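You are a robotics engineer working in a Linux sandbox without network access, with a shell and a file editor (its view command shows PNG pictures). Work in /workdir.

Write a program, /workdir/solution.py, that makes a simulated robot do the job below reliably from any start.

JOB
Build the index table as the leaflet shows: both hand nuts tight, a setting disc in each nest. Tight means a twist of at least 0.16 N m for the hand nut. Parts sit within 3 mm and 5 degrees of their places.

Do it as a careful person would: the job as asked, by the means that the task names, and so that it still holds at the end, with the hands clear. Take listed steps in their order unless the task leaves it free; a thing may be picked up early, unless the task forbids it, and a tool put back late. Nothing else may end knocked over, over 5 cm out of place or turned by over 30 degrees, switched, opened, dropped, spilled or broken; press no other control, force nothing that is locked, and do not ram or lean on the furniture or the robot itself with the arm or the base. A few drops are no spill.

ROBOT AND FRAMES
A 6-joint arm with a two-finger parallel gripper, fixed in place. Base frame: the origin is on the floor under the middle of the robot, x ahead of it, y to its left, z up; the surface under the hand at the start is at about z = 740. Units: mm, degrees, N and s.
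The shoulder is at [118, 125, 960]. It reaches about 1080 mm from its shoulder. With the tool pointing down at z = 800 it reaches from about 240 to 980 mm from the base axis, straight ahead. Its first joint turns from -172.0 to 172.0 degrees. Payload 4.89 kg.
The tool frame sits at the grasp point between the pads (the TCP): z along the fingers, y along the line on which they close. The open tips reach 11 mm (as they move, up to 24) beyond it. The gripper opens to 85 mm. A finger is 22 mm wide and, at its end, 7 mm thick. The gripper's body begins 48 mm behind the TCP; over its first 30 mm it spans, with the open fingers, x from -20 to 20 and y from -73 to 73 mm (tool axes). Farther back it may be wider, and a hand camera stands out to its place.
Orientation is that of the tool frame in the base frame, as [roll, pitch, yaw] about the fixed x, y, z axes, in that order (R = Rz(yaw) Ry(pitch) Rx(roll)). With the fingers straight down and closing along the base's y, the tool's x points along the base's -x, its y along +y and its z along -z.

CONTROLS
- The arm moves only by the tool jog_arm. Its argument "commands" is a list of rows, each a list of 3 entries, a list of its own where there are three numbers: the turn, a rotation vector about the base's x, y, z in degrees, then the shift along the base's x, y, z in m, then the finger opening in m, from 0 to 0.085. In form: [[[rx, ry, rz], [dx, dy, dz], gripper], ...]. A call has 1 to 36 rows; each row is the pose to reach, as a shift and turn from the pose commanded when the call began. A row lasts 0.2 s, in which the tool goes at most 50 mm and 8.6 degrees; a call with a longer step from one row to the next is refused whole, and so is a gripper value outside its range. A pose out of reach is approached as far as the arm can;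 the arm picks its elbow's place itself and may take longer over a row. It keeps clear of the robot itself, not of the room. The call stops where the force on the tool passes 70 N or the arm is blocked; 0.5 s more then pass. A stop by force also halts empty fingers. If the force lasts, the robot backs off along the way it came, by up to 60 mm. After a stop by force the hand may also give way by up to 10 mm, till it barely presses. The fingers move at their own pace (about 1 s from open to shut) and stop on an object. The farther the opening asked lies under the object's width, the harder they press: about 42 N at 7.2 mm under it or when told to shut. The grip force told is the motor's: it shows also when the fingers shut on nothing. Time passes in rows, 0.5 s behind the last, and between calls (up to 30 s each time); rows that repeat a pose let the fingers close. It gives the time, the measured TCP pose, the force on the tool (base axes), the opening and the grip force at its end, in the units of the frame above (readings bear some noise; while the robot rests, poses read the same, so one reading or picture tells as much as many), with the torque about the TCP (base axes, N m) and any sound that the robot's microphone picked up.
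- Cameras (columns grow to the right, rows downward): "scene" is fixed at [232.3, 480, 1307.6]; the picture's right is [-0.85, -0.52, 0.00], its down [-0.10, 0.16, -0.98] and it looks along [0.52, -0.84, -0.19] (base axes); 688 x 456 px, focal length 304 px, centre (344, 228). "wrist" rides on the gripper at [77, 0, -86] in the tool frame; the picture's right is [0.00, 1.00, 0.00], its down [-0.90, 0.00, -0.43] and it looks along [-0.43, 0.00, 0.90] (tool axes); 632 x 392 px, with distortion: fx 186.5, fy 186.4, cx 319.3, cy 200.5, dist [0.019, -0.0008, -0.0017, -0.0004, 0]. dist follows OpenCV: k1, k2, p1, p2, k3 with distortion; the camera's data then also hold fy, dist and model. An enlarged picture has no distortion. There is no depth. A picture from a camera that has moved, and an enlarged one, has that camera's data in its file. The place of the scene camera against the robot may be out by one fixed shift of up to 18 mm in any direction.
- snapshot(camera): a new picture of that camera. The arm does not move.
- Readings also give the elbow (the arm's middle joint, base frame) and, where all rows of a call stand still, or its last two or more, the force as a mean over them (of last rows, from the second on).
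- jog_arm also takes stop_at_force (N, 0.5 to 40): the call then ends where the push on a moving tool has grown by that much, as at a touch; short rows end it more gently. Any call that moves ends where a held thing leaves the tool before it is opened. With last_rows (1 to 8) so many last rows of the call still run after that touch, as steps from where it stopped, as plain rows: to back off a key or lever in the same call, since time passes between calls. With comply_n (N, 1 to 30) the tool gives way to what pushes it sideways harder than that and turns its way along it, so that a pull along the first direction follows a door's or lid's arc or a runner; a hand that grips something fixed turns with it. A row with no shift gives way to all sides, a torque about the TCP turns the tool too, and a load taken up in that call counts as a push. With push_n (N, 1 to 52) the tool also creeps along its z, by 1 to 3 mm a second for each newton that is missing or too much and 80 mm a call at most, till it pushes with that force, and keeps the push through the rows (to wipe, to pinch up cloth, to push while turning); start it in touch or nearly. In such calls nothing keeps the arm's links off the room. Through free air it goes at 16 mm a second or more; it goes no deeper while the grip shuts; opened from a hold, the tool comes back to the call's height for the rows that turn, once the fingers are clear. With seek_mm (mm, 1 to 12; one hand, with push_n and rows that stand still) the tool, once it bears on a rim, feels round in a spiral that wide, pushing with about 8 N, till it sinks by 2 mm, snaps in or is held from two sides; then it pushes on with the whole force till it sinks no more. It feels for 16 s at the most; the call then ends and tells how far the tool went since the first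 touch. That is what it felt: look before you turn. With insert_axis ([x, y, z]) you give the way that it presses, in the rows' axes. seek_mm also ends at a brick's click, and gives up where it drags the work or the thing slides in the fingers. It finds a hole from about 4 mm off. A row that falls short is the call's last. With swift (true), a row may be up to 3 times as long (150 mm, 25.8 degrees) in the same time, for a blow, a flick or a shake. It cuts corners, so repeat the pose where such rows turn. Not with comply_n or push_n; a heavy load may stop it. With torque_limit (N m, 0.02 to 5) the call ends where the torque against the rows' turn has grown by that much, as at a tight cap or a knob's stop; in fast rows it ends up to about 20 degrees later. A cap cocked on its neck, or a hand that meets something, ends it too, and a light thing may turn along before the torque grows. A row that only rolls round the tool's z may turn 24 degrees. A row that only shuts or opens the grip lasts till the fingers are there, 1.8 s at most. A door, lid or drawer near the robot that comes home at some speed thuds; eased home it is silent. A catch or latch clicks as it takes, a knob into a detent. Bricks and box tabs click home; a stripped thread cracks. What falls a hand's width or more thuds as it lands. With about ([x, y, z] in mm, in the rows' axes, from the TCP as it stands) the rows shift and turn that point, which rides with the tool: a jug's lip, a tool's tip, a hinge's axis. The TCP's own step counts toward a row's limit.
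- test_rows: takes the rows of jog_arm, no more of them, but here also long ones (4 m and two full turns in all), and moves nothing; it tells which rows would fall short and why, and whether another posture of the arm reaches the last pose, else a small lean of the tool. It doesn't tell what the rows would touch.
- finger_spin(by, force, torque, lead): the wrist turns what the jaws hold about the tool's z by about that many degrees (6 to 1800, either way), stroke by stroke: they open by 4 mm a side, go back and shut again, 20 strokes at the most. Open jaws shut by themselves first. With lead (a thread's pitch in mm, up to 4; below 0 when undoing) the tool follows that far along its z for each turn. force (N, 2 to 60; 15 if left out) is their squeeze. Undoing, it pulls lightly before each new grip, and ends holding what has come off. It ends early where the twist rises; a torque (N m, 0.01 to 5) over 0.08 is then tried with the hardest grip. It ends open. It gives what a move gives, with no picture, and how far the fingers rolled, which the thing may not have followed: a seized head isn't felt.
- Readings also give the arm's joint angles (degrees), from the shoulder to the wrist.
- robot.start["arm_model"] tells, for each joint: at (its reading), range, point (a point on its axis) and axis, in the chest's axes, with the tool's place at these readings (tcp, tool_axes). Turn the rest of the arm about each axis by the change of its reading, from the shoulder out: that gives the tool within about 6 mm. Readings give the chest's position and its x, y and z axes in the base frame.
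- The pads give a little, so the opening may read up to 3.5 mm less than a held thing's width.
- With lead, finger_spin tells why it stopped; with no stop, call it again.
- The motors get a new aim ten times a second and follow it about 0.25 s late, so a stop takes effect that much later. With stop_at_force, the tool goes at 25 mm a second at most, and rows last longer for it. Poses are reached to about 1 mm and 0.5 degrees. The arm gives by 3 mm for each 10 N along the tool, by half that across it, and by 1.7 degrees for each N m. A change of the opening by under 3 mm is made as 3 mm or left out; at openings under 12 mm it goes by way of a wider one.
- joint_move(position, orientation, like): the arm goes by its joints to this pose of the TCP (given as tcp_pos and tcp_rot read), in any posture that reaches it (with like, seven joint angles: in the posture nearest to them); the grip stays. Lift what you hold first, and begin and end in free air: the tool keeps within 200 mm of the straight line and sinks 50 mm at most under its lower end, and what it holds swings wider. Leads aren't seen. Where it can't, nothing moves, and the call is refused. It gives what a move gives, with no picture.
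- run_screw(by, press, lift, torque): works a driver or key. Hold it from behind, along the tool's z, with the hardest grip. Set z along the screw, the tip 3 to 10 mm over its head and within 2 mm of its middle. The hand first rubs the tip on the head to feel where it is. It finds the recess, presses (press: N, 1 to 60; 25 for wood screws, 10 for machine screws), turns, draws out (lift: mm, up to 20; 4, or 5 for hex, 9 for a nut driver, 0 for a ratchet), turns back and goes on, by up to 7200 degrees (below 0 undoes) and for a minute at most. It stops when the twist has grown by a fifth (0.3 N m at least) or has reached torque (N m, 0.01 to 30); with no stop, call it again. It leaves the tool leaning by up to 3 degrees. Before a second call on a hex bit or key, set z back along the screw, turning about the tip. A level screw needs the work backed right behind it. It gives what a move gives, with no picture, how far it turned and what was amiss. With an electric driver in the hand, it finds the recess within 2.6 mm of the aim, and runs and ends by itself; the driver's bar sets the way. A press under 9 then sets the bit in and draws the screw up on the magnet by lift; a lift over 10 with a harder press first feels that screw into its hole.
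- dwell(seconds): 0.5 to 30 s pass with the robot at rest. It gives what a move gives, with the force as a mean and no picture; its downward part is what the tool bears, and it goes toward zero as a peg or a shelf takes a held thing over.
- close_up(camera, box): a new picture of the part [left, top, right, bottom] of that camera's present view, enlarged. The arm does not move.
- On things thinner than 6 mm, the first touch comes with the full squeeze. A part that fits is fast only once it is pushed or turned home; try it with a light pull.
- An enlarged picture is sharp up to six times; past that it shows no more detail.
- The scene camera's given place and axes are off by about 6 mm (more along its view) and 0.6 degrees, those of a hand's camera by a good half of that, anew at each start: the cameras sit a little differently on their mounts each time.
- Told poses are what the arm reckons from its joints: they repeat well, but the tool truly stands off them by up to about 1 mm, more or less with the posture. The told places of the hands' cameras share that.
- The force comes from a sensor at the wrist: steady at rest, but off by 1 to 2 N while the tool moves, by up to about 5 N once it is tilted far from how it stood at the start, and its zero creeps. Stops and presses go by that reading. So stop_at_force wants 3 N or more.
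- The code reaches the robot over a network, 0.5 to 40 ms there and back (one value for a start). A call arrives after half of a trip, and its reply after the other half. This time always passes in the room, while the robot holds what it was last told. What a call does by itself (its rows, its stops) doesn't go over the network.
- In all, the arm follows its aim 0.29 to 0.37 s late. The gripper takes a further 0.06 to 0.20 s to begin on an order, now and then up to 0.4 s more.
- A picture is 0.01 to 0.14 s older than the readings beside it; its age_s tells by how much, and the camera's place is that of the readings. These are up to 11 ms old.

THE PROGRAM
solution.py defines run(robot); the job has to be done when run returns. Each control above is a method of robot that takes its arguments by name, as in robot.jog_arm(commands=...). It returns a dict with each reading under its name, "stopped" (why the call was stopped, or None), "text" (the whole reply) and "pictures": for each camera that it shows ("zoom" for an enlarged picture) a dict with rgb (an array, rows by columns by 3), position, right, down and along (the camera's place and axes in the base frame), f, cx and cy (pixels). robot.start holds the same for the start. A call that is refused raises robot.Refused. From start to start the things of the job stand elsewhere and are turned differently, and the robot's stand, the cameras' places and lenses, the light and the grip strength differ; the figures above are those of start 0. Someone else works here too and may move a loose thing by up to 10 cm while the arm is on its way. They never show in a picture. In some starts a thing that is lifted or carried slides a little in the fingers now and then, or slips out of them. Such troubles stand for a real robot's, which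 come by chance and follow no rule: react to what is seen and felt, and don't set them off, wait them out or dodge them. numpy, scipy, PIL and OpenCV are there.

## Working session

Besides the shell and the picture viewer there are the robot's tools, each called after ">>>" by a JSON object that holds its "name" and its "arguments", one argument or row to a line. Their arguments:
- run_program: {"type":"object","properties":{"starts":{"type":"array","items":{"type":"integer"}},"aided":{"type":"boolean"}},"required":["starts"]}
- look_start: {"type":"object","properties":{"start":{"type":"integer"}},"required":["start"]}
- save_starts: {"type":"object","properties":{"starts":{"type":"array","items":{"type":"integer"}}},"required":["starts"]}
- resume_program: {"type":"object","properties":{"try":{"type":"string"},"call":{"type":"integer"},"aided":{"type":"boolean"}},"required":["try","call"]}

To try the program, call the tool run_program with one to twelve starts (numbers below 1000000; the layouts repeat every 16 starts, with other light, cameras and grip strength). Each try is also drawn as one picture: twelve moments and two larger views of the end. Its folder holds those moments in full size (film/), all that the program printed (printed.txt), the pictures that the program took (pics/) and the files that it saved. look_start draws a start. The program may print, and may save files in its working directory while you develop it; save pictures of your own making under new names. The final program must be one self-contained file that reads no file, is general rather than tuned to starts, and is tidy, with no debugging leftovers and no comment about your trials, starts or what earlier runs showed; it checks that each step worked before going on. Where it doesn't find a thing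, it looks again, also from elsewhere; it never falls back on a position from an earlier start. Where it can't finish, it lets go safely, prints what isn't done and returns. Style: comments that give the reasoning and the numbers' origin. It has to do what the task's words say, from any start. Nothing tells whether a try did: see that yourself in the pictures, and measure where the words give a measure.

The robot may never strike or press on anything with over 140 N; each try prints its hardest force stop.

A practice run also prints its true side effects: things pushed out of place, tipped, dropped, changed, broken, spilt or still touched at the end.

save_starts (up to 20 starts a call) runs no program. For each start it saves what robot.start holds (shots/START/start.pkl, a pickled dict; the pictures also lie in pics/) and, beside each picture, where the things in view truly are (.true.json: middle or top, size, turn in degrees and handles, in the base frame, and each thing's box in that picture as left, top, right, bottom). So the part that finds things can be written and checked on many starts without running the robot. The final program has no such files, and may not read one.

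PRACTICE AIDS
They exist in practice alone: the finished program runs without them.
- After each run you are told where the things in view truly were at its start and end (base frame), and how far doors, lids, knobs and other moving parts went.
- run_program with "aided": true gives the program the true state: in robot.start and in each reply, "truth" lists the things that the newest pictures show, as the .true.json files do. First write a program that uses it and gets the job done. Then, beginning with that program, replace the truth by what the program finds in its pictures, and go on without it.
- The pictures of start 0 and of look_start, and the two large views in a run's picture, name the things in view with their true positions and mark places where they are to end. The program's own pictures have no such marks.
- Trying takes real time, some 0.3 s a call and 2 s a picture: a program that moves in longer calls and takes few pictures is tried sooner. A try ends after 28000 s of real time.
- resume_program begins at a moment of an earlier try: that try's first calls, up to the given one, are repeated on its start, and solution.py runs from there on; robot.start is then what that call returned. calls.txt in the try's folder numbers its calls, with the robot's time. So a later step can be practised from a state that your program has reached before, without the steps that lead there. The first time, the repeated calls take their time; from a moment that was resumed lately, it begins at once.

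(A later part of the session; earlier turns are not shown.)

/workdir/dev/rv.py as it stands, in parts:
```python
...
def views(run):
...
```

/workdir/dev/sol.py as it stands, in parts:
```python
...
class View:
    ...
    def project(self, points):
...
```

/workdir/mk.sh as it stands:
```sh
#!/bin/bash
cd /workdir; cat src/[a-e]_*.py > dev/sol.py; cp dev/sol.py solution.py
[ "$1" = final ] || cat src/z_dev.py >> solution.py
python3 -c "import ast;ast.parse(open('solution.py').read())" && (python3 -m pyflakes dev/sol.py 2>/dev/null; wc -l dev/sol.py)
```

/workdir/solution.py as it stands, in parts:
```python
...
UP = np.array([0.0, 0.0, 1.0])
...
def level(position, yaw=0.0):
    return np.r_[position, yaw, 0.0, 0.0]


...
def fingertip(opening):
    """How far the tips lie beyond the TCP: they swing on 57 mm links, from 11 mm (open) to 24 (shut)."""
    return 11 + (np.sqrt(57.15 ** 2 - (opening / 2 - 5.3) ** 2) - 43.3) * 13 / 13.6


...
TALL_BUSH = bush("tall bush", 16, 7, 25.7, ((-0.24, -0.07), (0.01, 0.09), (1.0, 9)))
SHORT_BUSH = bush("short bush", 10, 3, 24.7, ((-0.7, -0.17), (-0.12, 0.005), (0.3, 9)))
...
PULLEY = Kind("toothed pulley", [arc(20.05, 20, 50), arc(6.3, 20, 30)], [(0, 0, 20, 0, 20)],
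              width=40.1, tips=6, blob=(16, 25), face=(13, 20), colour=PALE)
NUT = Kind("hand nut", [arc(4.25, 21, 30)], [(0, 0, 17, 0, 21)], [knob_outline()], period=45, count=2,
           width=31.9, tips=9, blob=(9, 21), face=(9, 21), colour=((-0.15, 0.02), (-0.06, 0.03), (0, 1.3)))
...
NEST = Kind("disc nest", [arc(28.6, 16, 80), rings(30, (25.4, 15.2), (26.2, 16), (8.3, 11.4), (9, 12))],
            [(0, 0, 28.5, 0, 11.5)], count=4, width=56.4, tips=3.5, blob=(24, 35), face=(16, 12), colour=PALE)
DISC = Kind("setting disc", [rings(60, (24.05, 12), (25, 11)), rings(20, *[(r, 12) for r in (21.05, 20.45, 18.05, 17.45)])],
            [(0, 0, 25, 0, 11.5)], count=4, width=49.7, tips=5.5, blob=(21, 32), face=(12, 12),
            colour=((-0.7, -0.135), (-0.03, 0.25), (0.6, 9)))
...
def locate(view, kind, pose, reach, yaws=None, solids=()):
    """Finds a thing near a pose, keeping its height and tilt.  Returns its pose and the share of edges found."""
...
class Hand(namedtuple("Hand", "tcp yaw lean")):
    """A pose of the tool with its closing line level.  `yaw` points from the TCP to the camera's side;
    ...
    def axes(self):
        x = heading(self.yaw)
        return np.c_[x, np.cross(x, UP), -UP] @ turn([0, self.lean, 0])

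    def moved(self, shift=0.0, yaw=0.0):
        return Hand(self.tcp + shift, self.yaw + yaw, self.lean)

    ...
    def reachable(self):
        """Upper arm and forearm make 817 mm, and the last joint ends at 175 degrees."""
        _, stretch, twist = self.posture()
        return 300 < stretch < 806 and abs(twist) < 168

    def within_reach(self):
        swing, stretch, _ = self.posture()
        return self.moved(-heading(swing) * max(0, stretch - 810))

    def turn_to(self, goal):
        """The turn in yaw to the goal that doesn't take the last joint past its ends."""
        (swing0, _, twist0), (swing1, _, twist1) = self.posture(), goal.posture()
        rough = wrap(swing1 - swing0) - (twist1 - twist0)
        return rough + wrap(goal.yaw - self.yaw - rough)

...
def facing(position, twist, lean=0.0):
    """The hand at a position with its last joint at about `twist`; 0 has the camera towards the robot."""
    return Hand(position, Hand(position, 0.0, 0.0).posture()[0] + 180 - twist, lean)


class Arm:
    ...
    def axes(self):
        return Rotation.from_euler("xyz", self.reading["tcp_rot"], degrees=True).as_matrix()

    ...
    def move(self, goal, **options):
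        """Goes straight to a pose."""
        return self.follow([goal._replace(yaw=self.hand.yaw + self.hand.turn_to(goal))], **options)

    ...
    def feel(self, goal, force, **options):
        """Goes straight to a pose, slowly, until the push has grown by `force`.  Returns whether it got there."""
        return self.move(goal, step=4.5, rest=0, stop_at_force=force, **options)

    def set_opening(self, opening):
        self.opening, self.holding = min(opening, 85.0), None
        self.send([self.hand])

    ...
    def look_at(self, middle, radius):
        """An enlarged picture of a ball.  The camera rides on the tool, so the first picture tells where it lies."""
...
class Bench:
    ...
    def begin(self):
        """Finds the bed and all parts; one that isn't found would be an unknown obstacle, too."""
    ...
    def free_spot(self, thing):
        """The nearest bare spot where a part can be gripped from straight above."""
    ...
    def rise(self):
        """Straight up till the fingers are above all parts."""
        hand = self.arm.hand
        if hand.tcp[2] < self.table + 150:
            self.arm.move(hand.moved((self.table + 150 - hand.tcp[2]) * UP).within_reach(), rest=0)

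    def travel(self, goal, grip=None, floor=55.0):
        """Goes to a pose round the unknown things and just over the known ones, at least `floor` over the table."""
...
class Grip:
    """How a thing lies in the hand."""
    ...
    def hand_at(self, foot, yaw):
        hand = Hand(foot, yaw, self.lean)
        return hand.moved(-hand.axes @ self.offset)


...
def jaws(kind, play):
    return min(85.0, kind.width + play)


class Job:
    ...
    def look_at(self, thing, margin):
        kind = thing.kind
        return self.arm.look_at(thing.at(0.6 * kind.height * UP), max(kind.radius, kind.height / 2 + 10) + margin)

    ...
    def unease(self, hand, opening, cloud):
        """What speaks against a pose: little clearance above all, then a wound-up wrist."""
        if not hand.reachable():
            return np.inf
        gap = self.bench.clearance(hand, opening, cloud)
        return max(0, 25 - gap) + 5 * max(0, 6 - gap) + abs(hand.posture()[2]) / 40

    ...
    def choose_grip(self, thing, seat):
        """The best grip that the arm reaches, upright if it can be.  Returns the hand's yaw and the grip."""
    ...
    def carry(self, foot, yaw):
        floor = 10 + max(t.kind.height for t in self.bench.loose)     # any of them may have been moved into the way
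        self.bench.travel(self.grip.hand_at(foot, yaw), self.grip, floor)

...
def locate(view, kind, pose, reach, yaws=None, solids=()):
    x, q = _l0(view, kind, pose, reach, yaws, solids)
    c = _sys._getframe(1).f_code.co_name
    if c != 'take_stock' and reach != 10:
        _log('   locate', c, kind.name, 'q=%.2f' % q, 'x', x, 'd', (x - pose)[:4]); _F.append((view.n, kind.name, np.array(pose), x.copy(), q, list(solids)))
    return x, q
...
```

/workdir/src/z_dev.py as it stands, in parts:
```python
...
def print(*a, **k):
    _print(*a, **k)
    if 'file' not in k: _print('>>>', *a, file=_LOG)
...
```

```bash
cd /workdir; cat src/z_dev.py; cat dev/rv.py dev/ed.py dev/lg.sh; ls runs* tries* 2>/dev/null | head -50
```

```text
# ---- development logging
import pickle as _pk, sys as _sys, traceback as _tb
np.set_printoptions(precision=2, suppress=True, linewidth=200)
_LOG = open('dev.txt', 'w', buffering=1); _V = []; _N = [0]
def _log(*a): print(*a, file=_LOG)
_print = print
def print(*a, **k):
    _print(*a, **k)
    if 'file' not in k: _print('>>>', *a, file=_LOG)
def _who():
    f = _sys._getframe(2); n = []
    while f and len(n) < 2:
        if f.f_code.co_name not in ('follow', 'move', 'feel', 'look_at', 'enlarge', '_send', '_enl', '_loc', '<lambda>', 'locate', '<genexpr>', 'roll'): n.append(f.f_code.co_name)
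        f = f.f_back
    return '<'.join(n)
_s0 = Arm.send
def _send(self, hands, **o):
    _N[0] += 1
    try: return _s0(self, hands, **o)
    finally:
        r = self.reading; h = hands[-1]
        _log('#%d t=%.1f %s n=%d p=%s y=%.1f l=%.1f e=%s r=%s F=%s T=%s w=%.1f %s %s' % (_N[0], r['time_s'], _who(), len(hands), np.round(self.tcp, 1), wrap(h.yaw), h.lean, np.round(self.tcp - h.tcp, 1), np.round(turn_of(self.axes @ h.axes.T), 1), r['contact_force'], r['wrist_torque'], r['gripper_width'], (r['stopped'] or '')[8:60], [l[:80] for l in r['text'].split('\n') if any(w in l.lower() for w in ('sound', 'heard', 'thud', 'click', 'crack'))] or ''))
Arm.send = _send
_e0 = Arm.enlarge
def _enl(self, box):
    _N[0] += 1; v = _e0(self, box); v.n = _N[0]; _V.append((_N[0], _who(), v.tcp, v.tool, v.opening, self.mount.copy())); _log('#%d picture %s' % (_N[0], _who())); return v
Arm.enlarge = _enl
_f0 = fit; _F = []
def fit(views, kind, pose, spread, windows, solids=()):
    x, q = _f0(views, kind, pose, spread, windows, solids)
    c = _sys._getframe(1).f_code.co_name
    if c not in ('locate', 'find_bed', 'refine'):
        _log('   fit', c, kind.name, 'q=%.2f' % q, 'x', x, 'd', x - pose); _F.append((getattr(views[-1], 'n', 0), kind.name, np.array(pose), x.copy(), q, list(solids)))
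    return x, q
_l0 = locate
def locate(view, kind, pose, reach, yaws=None, solids=()):
    x, q = _l0(view, kind, pose, reach, yaws, solids)
    c = _sys._getframe(1).f_code.co_name
    if c != 'take_stock' and reach != 10:
        _log('   locate', c, kind.name, 'q=%.2f' % q, 'x', x, 'd', (x - pose)[:4]); _F.append((view.n, kind.name, np.array(pose), x.copy(), q, list(solids)))
    return x, q
_rf0 = refine
def refine(views, kind, pose, solids=()):
    x, q = _rf0(views, kind, pose, solids); c = _sys._getframe(1).f_code.co_name
    if c != '<genexpr>': _log('   refine', c, kind.name, 'q=%.2f' % q, 'x', x, 'd', x - pose)
    return x, q
_t0 = Bench.take_stock
def _ts(self, views):
    _t0(self, views); _log('   stock missing', [k.name for k in PARTS if self.missing(k)], [(t.kind.name, *np.round(t.pose[:2]).tolist()) for t in self.loose])
    cv2.imwrite('map%d.png' % _N[0], np.dstack([np.uint8(self.bare) * 200, np.uint8(np.clip(self.room, 0, 255)), np.uint8(self.room < 0) * 255]))
Bench.take_stock = _ts
_r0 = run
def run(robot):
    try: _r0(robot)
    finally: _pk.dump((_V, _F), open('views.pkl', 'wb'))
"""Load views of a run."""
import pickle, json, glob, sys, numpy as np, cv2
sys.path.insert(0,'/workdir/dev')
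from sol import *
np.set_printoptions(precision=2, suppress=True, linewidth=200)
def views(run):
    d='/workdir/runs/'+run
    V,F=pickle.load(open(d+'/views.pkl','rb'))
    files=sorted(glob.glob(d+'/pics/*_zoom.png'),key=lambda f:int(f.split('/')[-1].split('_')[0]))
    assert len(files)==len(V),(len(files),len(V))
    class L(dict):
        def __missing__(s,n):
            k=[v[0] for v in V].index(n); f=files[k]; j=json.load(open(f[:-3]+'json'))
            j['rgb']=cv2.imread(f)[:,:,::-1].copy()
            s[n]=View(j,*V[k][2:5],np.r_[V[k][5],0,0][:8]); s[n].who=V[k][1]; return s[n]
    return L(),V,F
KINDS={k.name:k for k in (*PARTS,BED)}
def draw(v,things,solids=(),col=(0,255,0)):
    im=np.ascontiguousarray(v.rgb[:,:,::-1]).copy()
    for t in things:
        p,_=t.edges(); s=v.sees(p,[*solids,*t.solids()])
        for u in v.project(p[s]): cv2.circle(im,(int(round(u[0]*8)),int(round(u[1]*8))),10,col,-1,cv2.LINE_AA,3)
    return im
def sub(p,old,new):
    s=open(p).read(); assert s.count(old)==1,(p,old,s.count(old)); open(p,'w').write(s.replace(old,new))
def block(p,a,b,new):
    s=open(p).read(); i=s.index(a); j=s.index(b,i); open(p,'w').write(s[:i]+new+s[j:])
S,V,A,D,J,Z=['/workdir/src/'+n+'.py' for n in ('a_shapes','b_vision','c_arm','d_bench','e_job','z_dev')]
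#!/bin/bash
# lg.sh run from to : compact log between call numbers
awk -v a=$2 -v b=$3 '/^#/{n=substr($1,2)+0} n>=a&&n<=b' /workdir/runs/$1/dev.txt | grep -v " picture \|travel<overview" | sed -E 's/ r=\[[^]]*\]//; s/ +/ /g; s/in row ([0-9]+): the ([a-z]+).*/STOP\1 \2/; s/ l=-?0\.[0-9]//; s/ t=[0-9.]+//' | cut -c1-${4:-150}
runs:
002_start0
003_start0
004_start0
005_start0
006_start0
007_start0
008_start0
009_start0
010_start0
011_start0
012_start0
013_start1
013_start3
014_start0
014_start12
014_start2
014_start4
014_start5
014_start6
014_start7
014_start8
015_start0
015_start3
015_start5
016_start0
016_start1
016_start2
016_start4
016_start5
016_start6
016_start7
016_start8
017_start0
017_start1
017_start10
017_start11
017_start12
017_start13
017_start14
017_start15
017_start4
017_start7
017_start8
017_start9
018_start0
018_start1
018_start4
019_start17
019_start23
```

```bash
cd /workdir; dev/lg.sh 021_start23 370 420 220; cat dev/mont.py; ls runs/021_start23 runs/021_start23/film
```

```text
 locate pick setting disc q=0.95 x [ 170.73 -913.4 741.22 0. 0. 0. ] d [ 1.03 -2.59 0. 0. ]
#371 pick<put_on n=4 p=[ 171.9 -913.3 784.2] y=-15.0 l=10.0 e=[-0.1 0.4 -0.6] F=[-0.5, 0.3, -0.2] T=[-0.02, -0.06, 0.0] w=68.5 
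#372 pick<put_on n=5 p=[ 171.8 -913.5 766.2] y=-15.0 l=10.0 e=[-0.2 0.2 -0.1] F=[-0.4, -0.9, -0.2] T=[0.14, -0.04, 0.02] w=68.5 
 locate pick setting disc q=0.91 x [ 170.65 -913.7 741.22 0. 0. 0. ] d [-0.08 -0.29 0. 0. ]
#374 set_opening<pick n=1 p=[ 171.8 -913.8 766.4] y=-14.9 l=10.0 e=[-0.1 -0.1 0.2] F=[0.3, -0.4, -0.1] T=[0.11, 0.04, 0.01] w=49.6 
#375 travel<carry n=7 p=[ 196.2 -867.4 793.8] y=-15.0 l=9.9 e=[ 0.1 0.4 -0.6] F=[-0.4, -0.9, -1.0] T=[0.14, -0.04, 0.01] w=49.6 
#376 set_down<put_on n=7 p=[ 196.5 -868.4 766.4] y=-15.0 l=9.9 e=[ 0.4 -0.6 3. ] F=[-0.7, -0.9, -0.2] T=[0.12, -0.12, 0.03] w=49.6 STOP7 force
#377 set_opening<release n=1 p=[ 196.5 -868.4 766.4] y=-15.1 l=9.9 e=[0. 0. 0.] F=[-0.6, -0.9, -0.3] T=[0.14, -0.08, 0.02] w=62.4 
#378 travel<pick n=14 p=[ 195.1 -867.6 808.3] y=60.0 e=[-0.3 0.5 0.1] F=[-0.2, 0.2, 0.4] T=[0.0, -0.01, -0.02] w=85.3 
 locate pick setting disc q=0.94 x [ 195.78 -868.5 741.22 -0.02 0. 0. ] d [ 0.38 -0.39 0. 0. ]
#380 pick<put_on n=4 p=[ 195.5 -868.5 785.9] y=60.0 e=[-0.3 -0. -0.3] F=[-0.3, -0.6, 0.0] T=[0.11, -0.03, -0.01] w=68.5 
#381 pick<put_on n=5 p=[ 195.5 -868.5 767.6] y=60.0 e=[-0.3 -0. -0.1] F=[0.3, 0.6, 0.6] T=[-0.07, 0.06, -0.01] w=68.5 
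 locate pick setting disc q=0.90 x [ 195.58 -868.76 741.22 -0.02 0. 0. ] d [-0.2 -0.26 0. 0. ]
#383 set_opening<pick n=1 p=[ 195.5 -868.5 767.8] y=60.0 e=[-0.2 -0. 0.2] F=[0.2, 0.1, 0.6] T=[0.0, 0.06, -0.02] w=49.1 
#384 travel<carry n=28 p=[ 471.2 -612.5 868.2] y=135.3 e=[-63.6 -58.9 5.4] F=[0.5, -0.3, 0.0] T=[0.05, 0.07, -0.02] w=24.8 STOP21 held
>>> setting disc 2: the part left the fingers
#385 set_opening<let_go n=1 p=[ 471.1 -612.4 868.2] y=121.1 e=[-0.1 0.1 0. ] F=[0.2, -0.4, 0.5] T=[0.08, 0.05, -0.02] w=64.0 
#386 rise<let_go n=1 p=[ 470.9 -612. 891.5] y=121.1 e=[-0.3 0.5 0.3] F=[0.3, -0.5, 0.0] T=[0.08, 0.05, -0.03] w=64.0 
 stock missing ['setting disc'] [('setting disc', 104.0, -868.0), ('setting disc', -10.0, -771.0)]
#395 travel<hunt n=18 p=[ 483.6 -605. 931.2] y=-146.6 e=[-0.1 -0.5 -0. ] F=[-0.1, 0.1, 0.5] T=[0.0, 0.0, -0.01] w=85.3 
#397 travel<hunt n=18 p=[ 477.1 -626.8 931.4] y=113.4 e=[-0.1 -0.3 0.2] F=[-0.2, -0.6, 0.2] T=[0.11, -0.01, -0.02] w=85.3 
#399 travel<hunt n=18 p=[ 456.8 -616.1 931.3] y=13.4 e=[0.2 0.1 0.1] F=[0.8, -0.1, 0.6] T=[0.03, 0.13, -0.01] w=85.3 
 fit hunt setting disc q=0.00 x [ 466.2 -580.27 807.22 0. 0. 0. ] d [0. 0. 0. 0. 0. 0.]
 fit hunt setting disc q=0.00 x [ 466.2 -580.27 807.22 0. 0. 0. ] d [0. 0. 0. 0. 0. 0.]
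 fit hunt setting disc q=0.39 x [ 465.25 -578. 827.6 0. 0. 0. ] d [ 0.26 -0.14 -0.63 0. 0. 0. ]
 fit hunt setting disc q=0.40 x [ 465.18 -578.15 828.47 0. 4.72 3.62] d [ 0.18 -0.28 0.24 0. 4.72 3.62]
 fit hunt setting disc q=0.33 x [ 441.52 -517.81 819.83 0. 0. 0. ] d [ 0.32 -0.04 3.61 0. 0. 0. ]
 fit hunt setting disc q=0.35 x [ 439.02 -515.74 816.08 0. 2.49 0.87] d [-2.18 2.03 -0.14 0. 2.49 0.87]
 fit hunt setting disc q=0.00 x [ 468.8 -580.27 798.22 0. 0. 0. ] d [0. 0. 0. 0. 0. 0.]
 fit hunt setting disc q=0.00 x [ 468.8 -580.27 798.22 0. 0. 0. ] d [0. 0. 0. 0. 0. 0.]
 fit hunt setting disc q=0.00 x [ 463.6 -581.47 798.22 0. 0. 0. ] d [0. 0. 0. 0. 0. 0.]
 fit hunt setting disc q=0.00 x [ 463.6 -581.47 798.22 0. 0. 0. ] d [0. 0. 0. 0. 0. 0.]
 fit hunt setting disc q=0.00 x [ 468.6 -580.17 789.22 0. 0. 0. ] d [0. 0. 0. 0. 0. 0.]
 fit hunt setting disc q=0.00 x [ 468.6 -580.17 789.22 0. 0. 0. ] d [0. 0. 0. 0. 0. 0.]
 fit hunt setting disc q=0.33 x [ 440.09 -517.82 815.79 0. 0. 0. ] d [ 1.49 -1.35 8.57 0. 0. 0. ]
 fit hunt setting disc q=0.34 x [ 438.4 -516.41 814.13 0. 2.96 2.49] d [-0.2 0.06 6.91 0. 2.96 2.49]
 fit hunt setting disc q=0.30 x [ 468.05 -580.69 835.94 0. 0. 0. ] d [-0.75 -0.33 -1.29 0. 0. 0. ]
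 fit hunt setting disc q=0.31 x [ 467.44 -580.4 836.48 0. 1.95 1.47] d [-1.36 -0.04 -0.75 0. 1.95 1.47]
 fit hunt setting disc q=0.28 x [ 533.22 -553.68 820.64 0. 0. 0. ] d [-0.48 -0.81 1.42 0. 0. 0. ]
 fit hunt setting disc q=0.27 x [ 533.35 -553.52 820.72 0. 0.02 0.48] d [-0.35 -0.65 1.5 0. 0.02 0.48]
 fit hunt setting disc q=0.47 x [ 469.4 -581.26 814.28 0. 0. 0. ] d [-1.9 1.61 -1.95 0. 0. 0. ]
 fit hunt setting disc q=0.46 x [ 469.6 -582.18 817.95 0. 1.9 5.62] d [-1.7 0.68 1.73 0. 1.9 5.62]
 fit hunt setting disc q=0.26 x [ 534.22 -553.07 819.06 0. 0. 0. ] d [-1.89 -0.53 2.83 0. 0. 0. ]
 fit hunt setting disc q=0.25 x [ 534.03 -552.69 819.5 0. 0.54 0.72] d [-2.08 -0.15 3.28 0. 0.54 0.72]
#402 travel<hunt n=21 p=[ 521.4 -564.6 930.9] y=161.0 e=[ 0.6 0.1 -0.3] F=[0.3, -0.9, -0.1] T=[0.13, 0.04, -0.01] w=85.3 
#403 travel<hunt n=11 p=[ 546.2 -544.4 931.1] y=-140.0 e=[-0.2 -0.3 -0.1] F=[-0.2, -1.3, 0.4] T=[0.2, -0.01, -0.01] w=85.3 
#405 travel<hunt n=18 p=[ 542.2 -566.2 931. ] y=120.0 e=[-0.2 0.5 -0.2] F=[-0.1, -0.1, 0.0] T=[0.04, 0.01, -0.01] w=85.3 
#407 travel<hunt n=18 p=[ 521.1 -558.9 931.3] y=20.0 e=[ 0.3 -0. 0.1] F=[0.8, -0.3, 0.1] T=[0.07, 0.13, -0.01] w=85.3 
 fit hunt setting disc q=0.35 x [ 468.69 -576.47 825.4 0. 0. 0. ] d [-0.03 -0.23 0.17 0. 0. 0. ]
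 fit hunt setting disc q=0.33 x [ 468.48 -575.87 826.62 0. 4.37 3.15] d [-0.23 0.37 1.39 0. 4.37 3.15]
 fit hunt setting disc q=0.54 x [ 466.61 -582.61 809.86 0. 0. 0. ] d [ 1.8 1.13 -0.36 0. 0. 0. ]
 fit hunt setting disc q=0.49 x [ 466.42 -581.04 817.93 0. 0.21 0.74] d [1.6 2.7 7.7 0. 0.21 0.74]
 fit hunt setting disc q=0.23 x [ 507.87 -483.07 819.66 0. 0. 0. ] d [ 0.36 -0.53 3.44 0. 0. 0. ]
 fit hunt setting disc q=0.23 x [ 508.63 -485.43 819.37 0. -5.53 -1.7 ] d [ 1.12 -2.89 3.15 0. -5.53 -1.7 ]
 fit hunt setting disc q=0.31 x [ 508.92 -485.74 812.56 0. 0. 0. ] d [ 1.61 -2.1 5.33 0. 0. 0. ]
 fit hunt setting disc q=0.26 x [ 508.93 -486. 813.01 0. -4.76 1.71] d [ 1.62 -2.36 5.79 0. -4.76 1.71]
 fit hunt setting disc q=0.16 x [ 462.5 -585.67 798.34 0. 0. 0. ] d [-1.11 1.77 0.12 0. 0. 0. ]
 fit hunt setting disc q=0.00 x [ 464.74 -584.05 803.26 0. 6.45 -11.62] d [ 1.13 3.39 5.03 0. 6.45 -11.62]
 fit hunt setting disc q=0.27 x [ 508.08 -486.36 823.05 0. 0. 0. ] d [-0.63 -0.02 -2.18 0. 0. 0. ]
 fit hunt setting disc q=0.31 x [ 508.18 -486.51 823.31 0. -0.67 -0.85] d [-0.53 -0.17 -1.92 0. -0.67 -0.85]
 fit hunt setting disc q=0.30 x [ 511.75 -487.35 814.48 0. 0. 0. ] d [ 0.54 -1.01 7.26 0. 0. 0. ]
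 fit hunt setting disc q=0.29 x [ 509.49 -485.64 813.5 0. -1.38 4.29] d [-1.72 0.7 6.27 0. -1.38 4.29]
 fit hunt setting disc q=0.65 x [ 467.5 -581.32 810.55 0. 0. 0. ] d [-0.01 -2.68 0.33 0. 0. 0. ]
 fit hunt setting disc q=0.00 x [ 466.99 -580.6 810.92 0. -4.94 2.55] d [-0.53 -1.97 0.7 0. -4.94 2.55]
 fit hunt setting disc q=0.28 x [ 507.48 -480.33 809.75 0. 0. 0. ] d [ 1.37 -2.89 11.53 0. 0. 0. ]
 fit hunt setting disc q=0.32 x [ 509.8 -478.38 806.13 0. 6.95 -9.77] d [ 3.69 -0.94 7.91 0. 6.95 -9.77]
 fit hunt setting disc q=0.21 x [ 536. -552.45 819.93 0. 0. 0. ] d [-0.11 0.09 0.7 0. 0. 0. ]
 fit hunt setting disc q=0.23 x [ 536.02 -551.4 822.09 0. 5.61 -1.72] d [-0.1 1.14 2.87 0. 5.61 -1.72]
 fit hunt setting disc q=0.21 x [ 536. -552.45 819.93 0. 0. 0. ] d [-0.11 0.09 0.7 0. 0. 0. ]
 fit hunt setting disc q=0.23 x [ 536.02 -551.4 822.09 0. 5.61 -1.72] d [-0.1 1.14 2.87 0. 5.61 -1.72]
#410 travel<pick n=14 p=[ 467.1 -581.9 877.7] y=90.0 e=[-0.4 -0.6 0.1] F=[0.8, 0.2, 0.5] T=[-0.01, 0.14, -0.01] w=85.3 
 locate pick setting disc q=0.49 x [ 466.14 -572.63 810.55 0. 0. 0. ] d [-1.36 8.68 0. 0. ]
#412 pick<put_on n=4 p=[ 466.3 -572. 855.4] y=90.0 e=[ 0.2 0.6 -0.1] F=[0.7, -0.3, 0.5] T=[0.06, 0.12, 0.0] w=68.0 
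#413 pick<put_on n=5 p=[ 466.2 -572.1 837. ] y=90.0 e=[0.1 0.5 0. ] F=[0.2, -0.6, 0.2] T=[0.11, 0.04, -0.01] w=68.0 
 locate pick setting disc q=0.55 x [ 466.11 -570.46 810.55 0. 0. 0. ] d [-0.03 2.17 0. 0. ]
#415 set_opening<pick n=1 p=[ 466.2 -572.2 837.1] y=90.1 e=[0. 0.2 0.1] F=[0.0, -0.4, 0.1] T=[0.09, 0.03, 0.0] w=56.5 
>>> setting disc 2: the grip on the setting disc failed
#416 set_opening<let_go n=1 p=[ 466.3 -572.1 837.1] y=90.1 e=[0.1 0.3 0.1] F=[0.2, -0.3, 0.1] T=[0.06, 0.04, 0.0] w=63.2 
#417 rise<let_go n=2 p=[ 466.3 -572.2 891.1] y=90.1 e=[ 0.1 0.1 -0.1] F=[-0.5, -0.2, -0.3] T=[0.05, -0.06, -0.03] w=63.2 
#418 rise<overview n=1 p=[ 466.4 -572.4 891.2] y=90.2 e=[ 0.2 -0.2 -0. ] F=[-0.4, -0.6, -0.3] T=[0.11, -0.04, -0.02] w=85.3 
import sys
from PIL import Image, ImageDraw
import os
def mont(fs,out,cols=2,scale=1.0):
    ims=[Image.open(f).convert('RGB') for f in fs]
    w=int(max(i.size[0] for i in ims)*scale);h=int(max(i.size[1] for i in ims)*scale)
    M=Image.new('RGB',(w*cols,h*((len(ims)+cols-1)//cols)))
    for k,(f,im) in enumerate(zip(fs,ims)):
        if scale!=1: im=im.resize((int(im.size[0]*scale),int(im.size[1]*scale)),Image.LANCZOS)
        ImageDraw.Draw(im).text((3,3),os.path.basename(f),fill=(255,0,255))
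        M.paste(im,((k%cols)*w,(k//cols)*h))
    M.save(out)
if __name__=='__main__':
    mont(sys.argv[4:],sys.argv[1],int(sys.argv[2]),float(sys.argv[3]))
runs/021_start23:
calls.txt
dev.txt
film
film.png
map20.png
map394.png
map426.png
map454.png
map475.png
map504.png
map524.png
map552.png
pics
printed.txt
solution.py
views.pkl

runs/021_start23/film:
00_0s.png
01_44s.png
02_90s.png
03_132s.png
04_187s.png
05_263s.png
06_371s.png
07_511s.png
08_728s.png
09_883s.png
10_1047s.png
11_1190s.png
```

View /workdir/pics/leaflet.png

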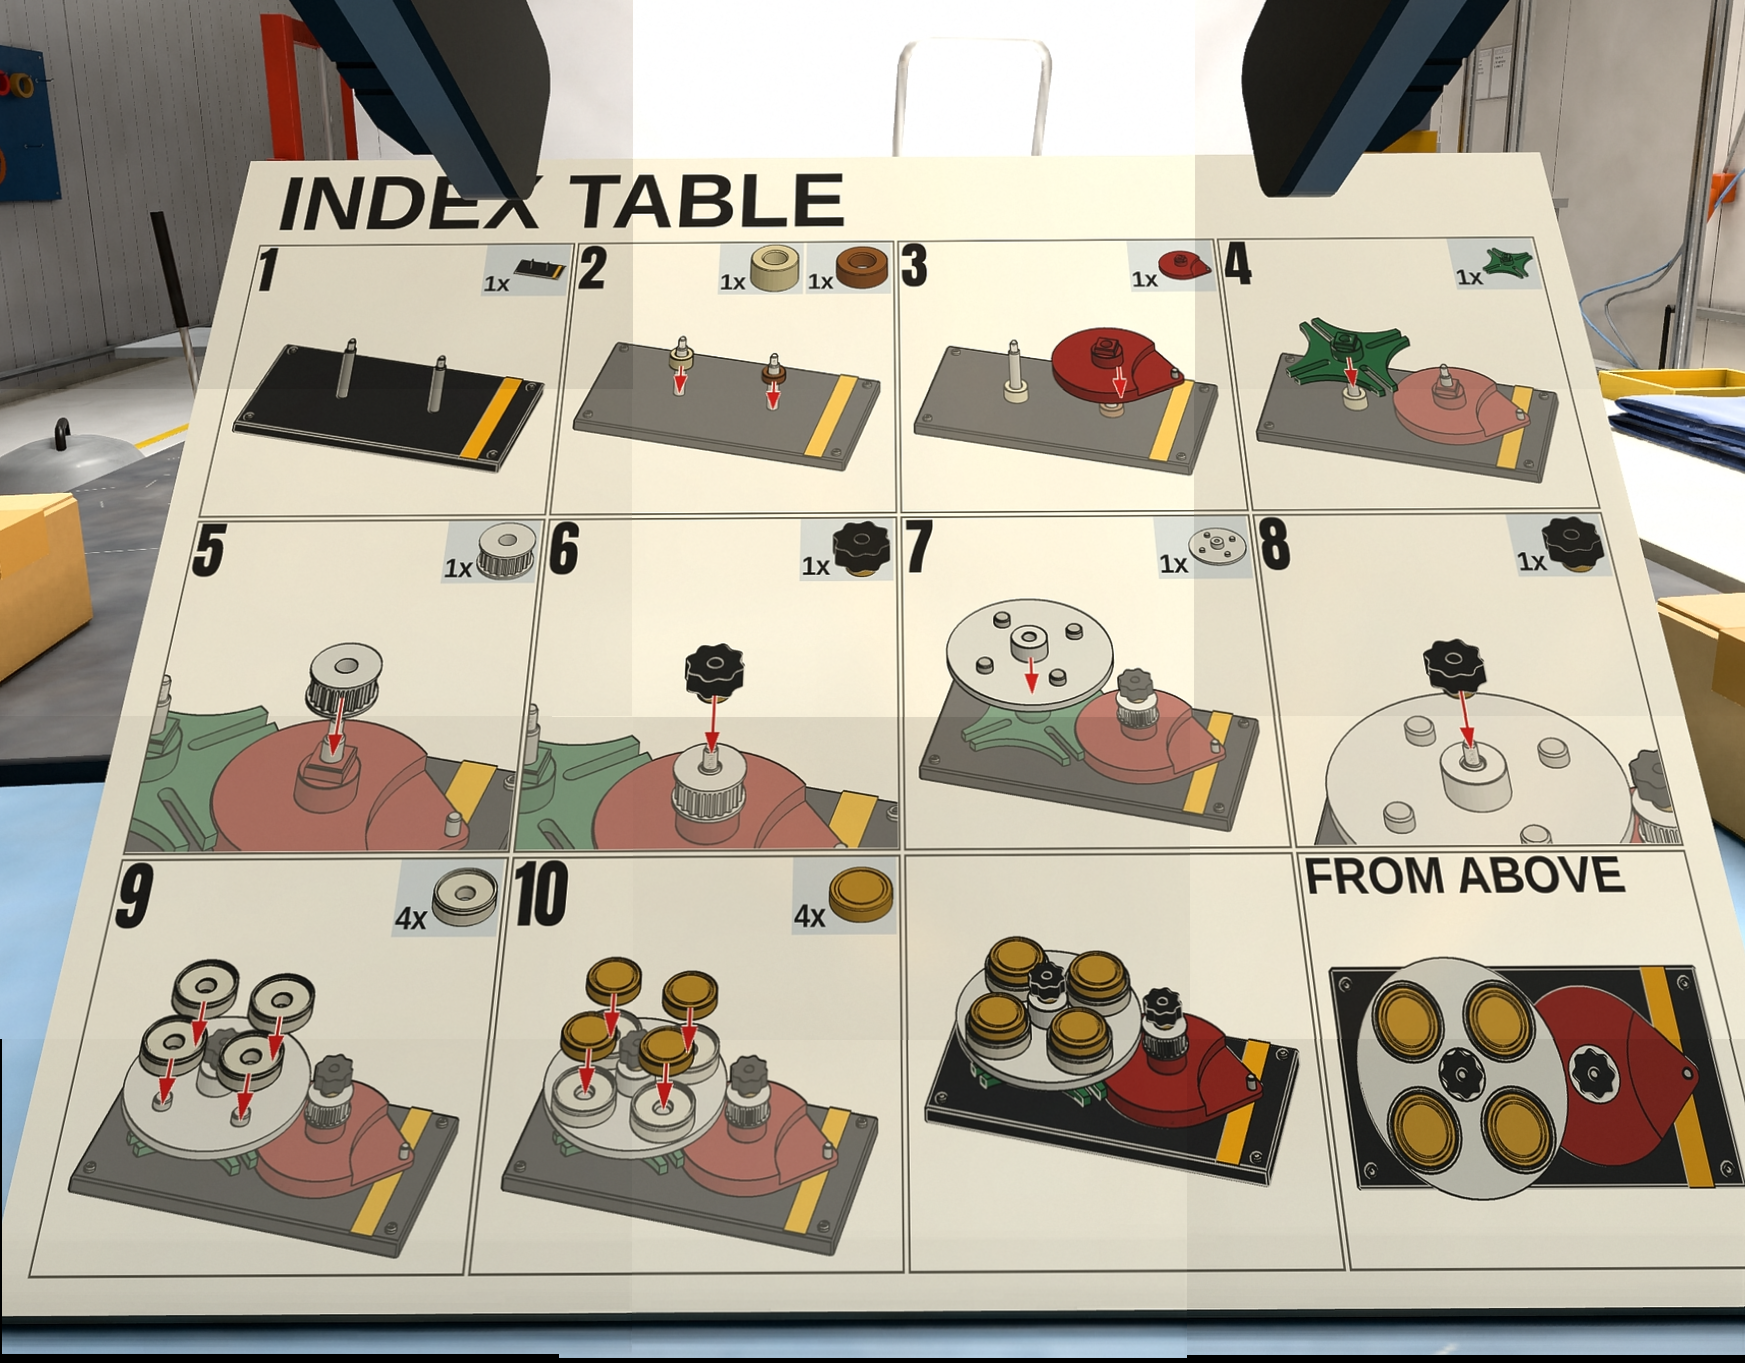

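```bash
cd /workdir; cat > /tmp/a.py <<'E'
import sys; sys.path.insert(0,'dev')
from rv import *
L,V,F=views('021_start23')
ims=[]
for n in (388,390,392,394):
    im=np.ascontiguousarray(L[n].rgb[:,:,::-1]); u=L[n].project(np.array([451,-903,765.]))
    print(n,u,L[n].tcp, im.shape)
    cv2.circle(im,tuple(np.int32(u)),30,(255,0,255),1); ims.append(im)
cv2.imwrite('/tmp/m.png',np.vstack([np.hstack(ims[:2]),np.hstack(ims[2:])]))
E
python3 /tmp/a.py
```

```text
388 [115.04 -19.58] [ 483.6 -536.1 1191.3] (389, 632, 3)
390 [141.92 289.04] [ 247.3 -677.8 1191.1] (389, 632, 3)
392 [222.51 453.39] [ -25.1 -721.4 1190.8] (389, 632, 3)
394 [ 262.56 -662.43] [ 648.8 -315.7 1191.6] (389, 632, 3)
```

View /tmp/m.png

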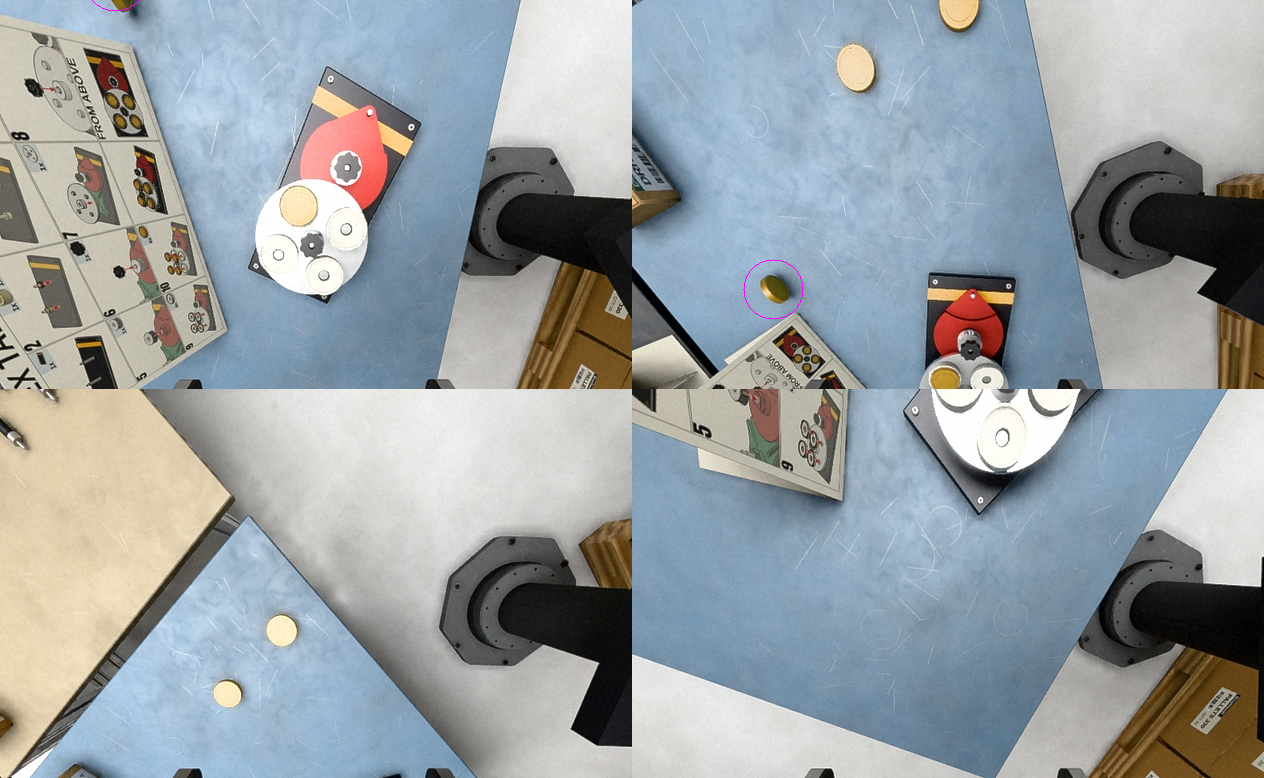

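```bash
cd /workdir; for d in runs/01[4-9]* runs/02*; do [ -f $d/printed.txt ] || continue; p=$(grep -v "^All steps" $d/printed.txt | head -5 | cut -c1-70 | tr '\n' '|'); h=$(grep -h "held" $d/dev.txt 2>/dev/null | grep STOP\\\|row | sed -E 's/.* ([a-z_]+<[a-z_]+) n=.*p=\[([^]]*)\].*/\1 \2/' | awk '{printf "%s z=%s; ", $1,$4}'); echo "$(basename $d): $p  @ $h"; done | cut -c1-330
```

```text
014_start0:   @ 
014_start12:   @ 
014_start2:   @ 
014_start4:   @ 
014_start5:   @ 
014_start6:   @ 
014_start7:   @ 
014_start8:   @ 
015_start0: tall bush: done|short bush: done|driver wheel: done|star wheel: done|toothed pulley: done|  @ 
015_start3: tall bush: done|short bush: done|driver wheel: done|star wheel: done|toothed pulley: done|  @ 
015_start5: tall bush: the tall bush isn't where it was|Traceback (most recent call last):|  File "solution.py", line 1153, in build|    self.put_on(*step)|    ~~~~~~~~~~~^^^^^^^|  @ 
016_start0: tall bush: done|short bush: done|driver wheel: the driver wheel lies askew in the fingers|Not done: the driver wheel lies askew in the fingers|  @ 
016_start1: solution.py:416: RuntimeWarning: overflow encountered in multiply|  return cv2.distanceTransform(np.uint8(mask), cv2.DIST_L2, 5) * CELL|tall bush: done|short bush: done|driver wheel: done|  @ 
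016_start2: tall bush: done|short bush: done|driver wheel: done|star wheel: done|toothed pulley: done|  @ 
016_start4: tall bush: done|short bush: done|driver wheel: the driver wheel lies askew in the fingers|Not done: the driver wheel lies askew in the fingers|  @ 
016_start5: tall bush: done|short bush: done|driver wheel: done|star wheel: done|toothed pulley: done|  @ 
016_start6: tall bush: done|short bush: done|driver wheel: the part left the fingers|driver wheel: done|star wheel: done|  @ travel<carry z=830.8; travel<carry z=794.6; 
016_start7: tall bush: the tall bush stuck on the way down|Not done: the tall bush stuck on the way down|  @ 
016_start8: tall bush: done|short bush: done|driver wheel: done|star wheel: the star wheel doesn't sit right|Not done: the star wheel doesn't sit right|  @ 
017_start0: driver wheel: the bed isn't where it was|driver wheel: the bed isn't where it was|driver wheel: the bed isn't where it was|driver wheel: the bed isn't where it was|driver wheel: the bed isn't where it was|  @ 
017_start1: driver wheel: the bed isn't where it was|driver wheel: the bed isn't where it was|driver wheel: the bed isn't where it was|driver wheel: the bed isn't where it was|driver wheel: the bed isn't where it was|  @ 
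017_start10: driver wheel: the bed isn't where it was|driver wheel: the bed isn't where it was|driver wheel: the bed isn't where it was|driver wheel: the bed isn't where it was|driver wheel: the bed isn't where it was|  @ 
017_start11: driver wheel: the bed isn't where it was|driver wheel: the bed isn't where it was|driver wheel: the bed isn't where it was|driver wheel: the bed isn't where it was|driver wheel: the bed isn't where it was|  @ 
017_start12: driver wheel: the driver wheel isn't where it was|driver wheel: the bed isn't where it was|driver wheel: the bed isn't where it was|driver wheel: the bed isn't where it was|driver wheel: the bed isn't where it was|  @ 
017_start13: driver wheel: the bed isn't where it was|driver wheel: the bed isn't where it was|driver wheel: the bed isn't where it was|driver wheel: the bed isn't where it was|driver wheel: the bed isn't where it was|  @ 
017_start14: driver wheel: the bed isn't where it was|driver wheel: the bed isn't where it was|driver wheel: the bed isn't where it was|driver wheel: the bed isn't where it was|driver wheel: the bed isn't where it was|  @ 
017_start15: driver wheel: the bed isn't where it was|driver wheel: the part left the fingers|driver wheel: the bed isn't where it was|driver wheel: the bed isn't where it was|driver wheel: the bed isn't where it was|  @ travel<carry z=831.4; 
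017_start4: driver wheel: the bed isn't where it was|driver wheel: the bed isn't where it was|driver wheel: the bed isn't where it was|driver wheel: the bed isn't where it was|driver wheel: the part left the fingers|  @ travel<carry z=831.1; travel<carry z=831.7; 
017_start7: driver wheel: the bed isn't where it was|driver wheel: the bed isn't where it was|driver wheel: the bed isn't where it was|driver wheel: the bed isn't where it was|driver wheel: the bed isn't where it was|  @ 
017_start8: driver wheel: the bed isn't where it was|driver wheel: the bed isn't where it was|driver wheel: the bed isn't where it was|driver wheel: the bed isn't where it was|driver wheel: the bed isn't where it was|  @ 
017_start9: driver wheel: the bed isn't where it was|driver wheel: the bed isn't where it was|driver wheel: the bed isn't where it was|driver wheel: the bed isn't where it was|driver wheel: the bed isn't where it was|  @ 
018_start0: setting disc 4: the part left the fingers|  @ travel<carry z=788.9; 
018_start1: hand nut on the star post: a move was refused: row 1 steps farther tha|Not done (the hand nut lies out of reach): hand nut on the star post, |  @ 
018_start4: tall bush: the part left the fingers|  @ lower<thread_on z=847.3; 
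019_start17: setting disc 3: the part left the fingers|  @ travel<carry z=883.4; 
019_start23: tall bush: the tall bush didn't go on|tall bush: the tall bush didn't go on|tall bush: the tall bush isn't where it was|tall bush: the tall bush didn't go on|tall bush: the tall bush didn't go on|  @ 
019_start24: hand nut on the star post: the part left the fingers|  @ travel<carry z=805.4; 
019_start25: tall bush: the tall bush isn't between the fingers|tall bush: the tall bush didn't go on|dial plate: the dial plate didn't go on|  @ 
019_start26: toothed pulley: the pulley didn't drop onto its square|  @ 
019_start27:   @ 
019_start28: tall bush: the tall bush didn't go on|  @ 
019_start29:   @ 
019_start30: tall bush: the tall bush didn't go on|tall bush: the tall bush stuck on the way down|tall bush: the tall bush doesn't sit right|tall bush: the fingers met something beside the tall bush|tall bush: the tall bush didn't go on|  @ travel<carry z=830.6; travel<carry z=788.4; 
019_start31: Not done: a move was refused: row 1 steps farther than a row can; noth|  @ 
020_start23: start 54.1 [485.0, -535.4, 871.1] [-179.8, 0.0, 111.4] [-0.1, -0.3, 0.|    ["joints allow a turn about the tool's z of: [170.0, -180.0]"]|seek 58.0 [485.9, -534.9, 854.7] [179.9, 0.1, 111.4] [1.1, -0.7, -0.2]|    ["joints allow a turn about the tool's z of: [170.0, -180.0]", 'th|seek 68.1 [487.6, -533.4, 789.0] [179
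021_start23: setting disc 2: the part left the fingers|setting disc 2: the grip on the setting disc failed|setting disc 2: the setting disc isn't where it was|setting disc 2: the setting disc isn't where it was|setting disc 2: the setting disc isn't where it was|  @ travel<carry z=868.2; 
021_start25:   @ 
021_start30: disc nest 3: the part left the fingers|  @ travel<carry z=788.8; 
021_start31: dial plate: the dial plate isn't between the fingers|setting disc 3: the part left the fingers|  @ travel<carry z=787.9; 
```

```bash
cd /workdir; cp -r src /workdir/dev/src_021; cat dev/t3.py; grep -h "locate pick" runs/018*/dev.txt runs/019*/dev.txt runs/021*/dev.txt | sed -E 's/ *locate pick (.*) q=([0-9.]+).*/\1:\2/' | python3 -c "
import sys,collections,numpy as np
d=collections.defaultdict(list)
for l in sys.stdin:
    k,q=l.strip().split(':'); d[k].append(float(q))
for k,v in d.items(): print(k,len(v),np.percentile(v,[0,2,5,10,50,100]).round(2))
"; sed -n 1,25p runs/021_start25/calls.txt | cut -c1-150
```

```text
# survey completeness offline on the starts' overview pictures
from rv import *
import sol,sys
class FA: pass
for run in sys.argv[1:]:
    L,V,F=views(run)
    cal=[f for f in F if f[1]=='bed plate'][0][3]
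    ns=[v[0] for v in V if v[1]=='overview<begin']
    arm=FA(); arm.mount=cal[6:]
    b=Bench(arm); b.bed=Thing(BED,cal[:6]); b.table=cal[2]
    vs=[L[n] for n in ns]
    b.take_stock(vs)
    out=[]
    for t in b.loose:
        sc=[]
        for v in vs:
            if v.sees(t.pose[None,:3]+[0,0,t.kind.height])[0]:
                pl=v.__dict__.setdefault('pl',None) or Plan(v,b.table+8); v.pl=pl
                sc.append((locate(v,t.kind,t.pose,3)[1],pl.bare[cell_of(t.at(arc(t.kind.radius+20,0,36)[:,:3]))].mean()))
        out.append((t.kind.name,*max(sc)))
    print(run,len(ns),'missing',[k.name for k in PARTS if b.missing(k)],'minq',min(out,key=lambda o:o[1]),'minaround',min(out,key=lambda o:o[2]))
tall bush 64 [0.06 0.24 0.64 0.7  0.84 0.94]
short bush 34 [0.89 0.89 0.9  0.92 0.97 0.98]
driver wheel 32 [0.67 0.68 0.7  0.72 0.81 0.96]
star wheel 36 [0.79 0.8  0.85 0.9  0.95 0.97]
toothed pulley 32 [0.95 0.96 0.97 0.98 0.99 0.99]
hand nut 62 [0.83 0.84 0.85 0.86 0.94 0.97]
dial plate 38 [0.08 0.39 0.52 0.58 0.72 0.85]
disc nest 134 [0.61 0.64 0.67 0.69 0.76 0.83]
setting disc 146 [0.12 0.26 0.59 0.78 0.89 0.98]
1 3.4 s jog_arm
2 3.4 s close_up
3 6.3 s jog_arm
4 6.4 s close_up
5 9.3 s jog_arm
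6 9.3 s close_up
7 12.2 s jog_arm
8 12.2 s close_up
9 16.2 s jog_arm
10 16.2 s close_up
11 19.4 s jog_arm
12 19.4 s close_up
13 22.7 s jog_arm
14 22.7 s close_up
15 25.8 s jog_arm
16 25.8 s close_up
17 29.0 s jog_arm
18 29.0 s close_up
19 32.3 s jog_arm
20 32.3 s close_up
21 41.3 s jog_arm
22 43.0 s jog_arm
23 43.0 s close_up
24 44.5 s jog_arm
25 46.2 s jog_arm
```

```bash
cd /workdir; cat > dev/x_tip.py <<'E'

def up_in(lean): return Hand(None, 0.0, lean).axes[2]
def _tip(job, thing, kind, lying):
    arm, bench = job.arm, job.bench
    cloud, options = bench.cloud(but=thing), []
    R = kind.width / 2
    for lean, other in ((52, -38), (-38, 52)):
        for yaw in ([thing.pose[3] + 180 * (lean > 0)] if lying else np.arange(0, 360, 45 if kind is NUT else 15) + thing.pose[3] + 22.5):
            lf, ll = (other, lean) if lying else (lean, other)
            tips = 2.5 + 6 * abs(np.sin(np.radians(lf)))
            if kind is NUT and not lying: tips += 6.5
            off = np.array([-5 * np.sign(lf), 0, fingertip(kind.width)]) - tips * up_in(lf)
            flat = Grip(thing, off, 0, lf)
            edge = Grip(thing, off + kind.height / 2 * up_in(lf) - R * up_in(ll), 180 * (ll > 0), ll)
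            a, b = (edge, flat) if lying else (flat, edge)
            hand = a.hand_at(thing.pose[:3], yaw)
            options.append((job.unease(hand, jaws(kind, 18), cloud) + abs(arm.hand.turn_to(hand)) / 200 + 1000 * (not hand.moved(50 * UP).reachable()), hand, a, b))
    cost, hand, a, b = min(options, key=lambda o: o[0])
    print('tip', kind.name, lying, 'cost %.1f' % cost, hand)
    arm.opening = jaws(kind, 18)
    bench.travel(hand.moved(45 * UP))
    print(' feel', arm.feel(hand, 7)); arm.set_opening(0.0); print(' width', arm.width)
    arm.holding = kind.width
    job.grip = b
    spot = bench.free_spot(thing)
    arm.move(arm.hand.moved(40 * UP))
    hands = [b.hand_at(spot, arm.hand.yaw + c) for c in range(-180, 180, 15)]
    h = min(hands, key=lambda h: job.unease(h, jaws(kind, 12), cloud) + job.unease(h._replace(lean=a.lean), jaws(kind, 12), cloud) + abs(arm.hand.turn_to(h)) / 10)
    job.carry(spot + 28 * UP, h.yaw)
    r = arm.feel(b.hand_at(spot - 3 * UP, h.yaw), 5)
    foot = b.foot(arm.hand); print(' down', r, foot - spot, h)
    job.grip = None
    arm.set_opening(jaws(kind, 12))
    thing.pose = level(spot, h.yaw + b.spin)
    arm.move(arm.hand.moved(50 * UP), step=15)
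    arm.opening = 85
    for twist in (-100, 0, 100):
        hand = facing(spot + 110 * UP, twist)
        bench.travel(hand.within_reach(), floor=100)
        arm.look_at(spot + 10 * UP, 50)
    print(' at', thing.pose, _N[0])
def _run(robot):
    job = Job(robot); job.bench.begin()
    for kind in (DISC, NEST, NUT, PULLEY, TALL_BUSH, SHORT_BUSH):
        thing = min((t for t in job.bench.loose if t.kind is kind), key=lambda t: abs(np.hypot(*t.pose[:2]) - 650))
        try:
            yaw, grip = job.choose_grip(thing, thing.pose)
            job.bench.travel(grip.hand_at(thing.pose[:3] + 55 * UP, yaw))
            thing.pose, q = locate(job.look_at(thing, 20), kind, thing.pose, 15)
            _tip(job, thing, kind, False); _tip(job, thing, kind, True)
        except (Setback, GiveUp) as e:
            print('!!', e); job.grip = None; job.arm.set_opening(85); job.bench.rise()
_r0 = _run
E
./mk.sh; cat dev/x_tip.py >> solution.py
```

```text
1362 dev/sol.py
```

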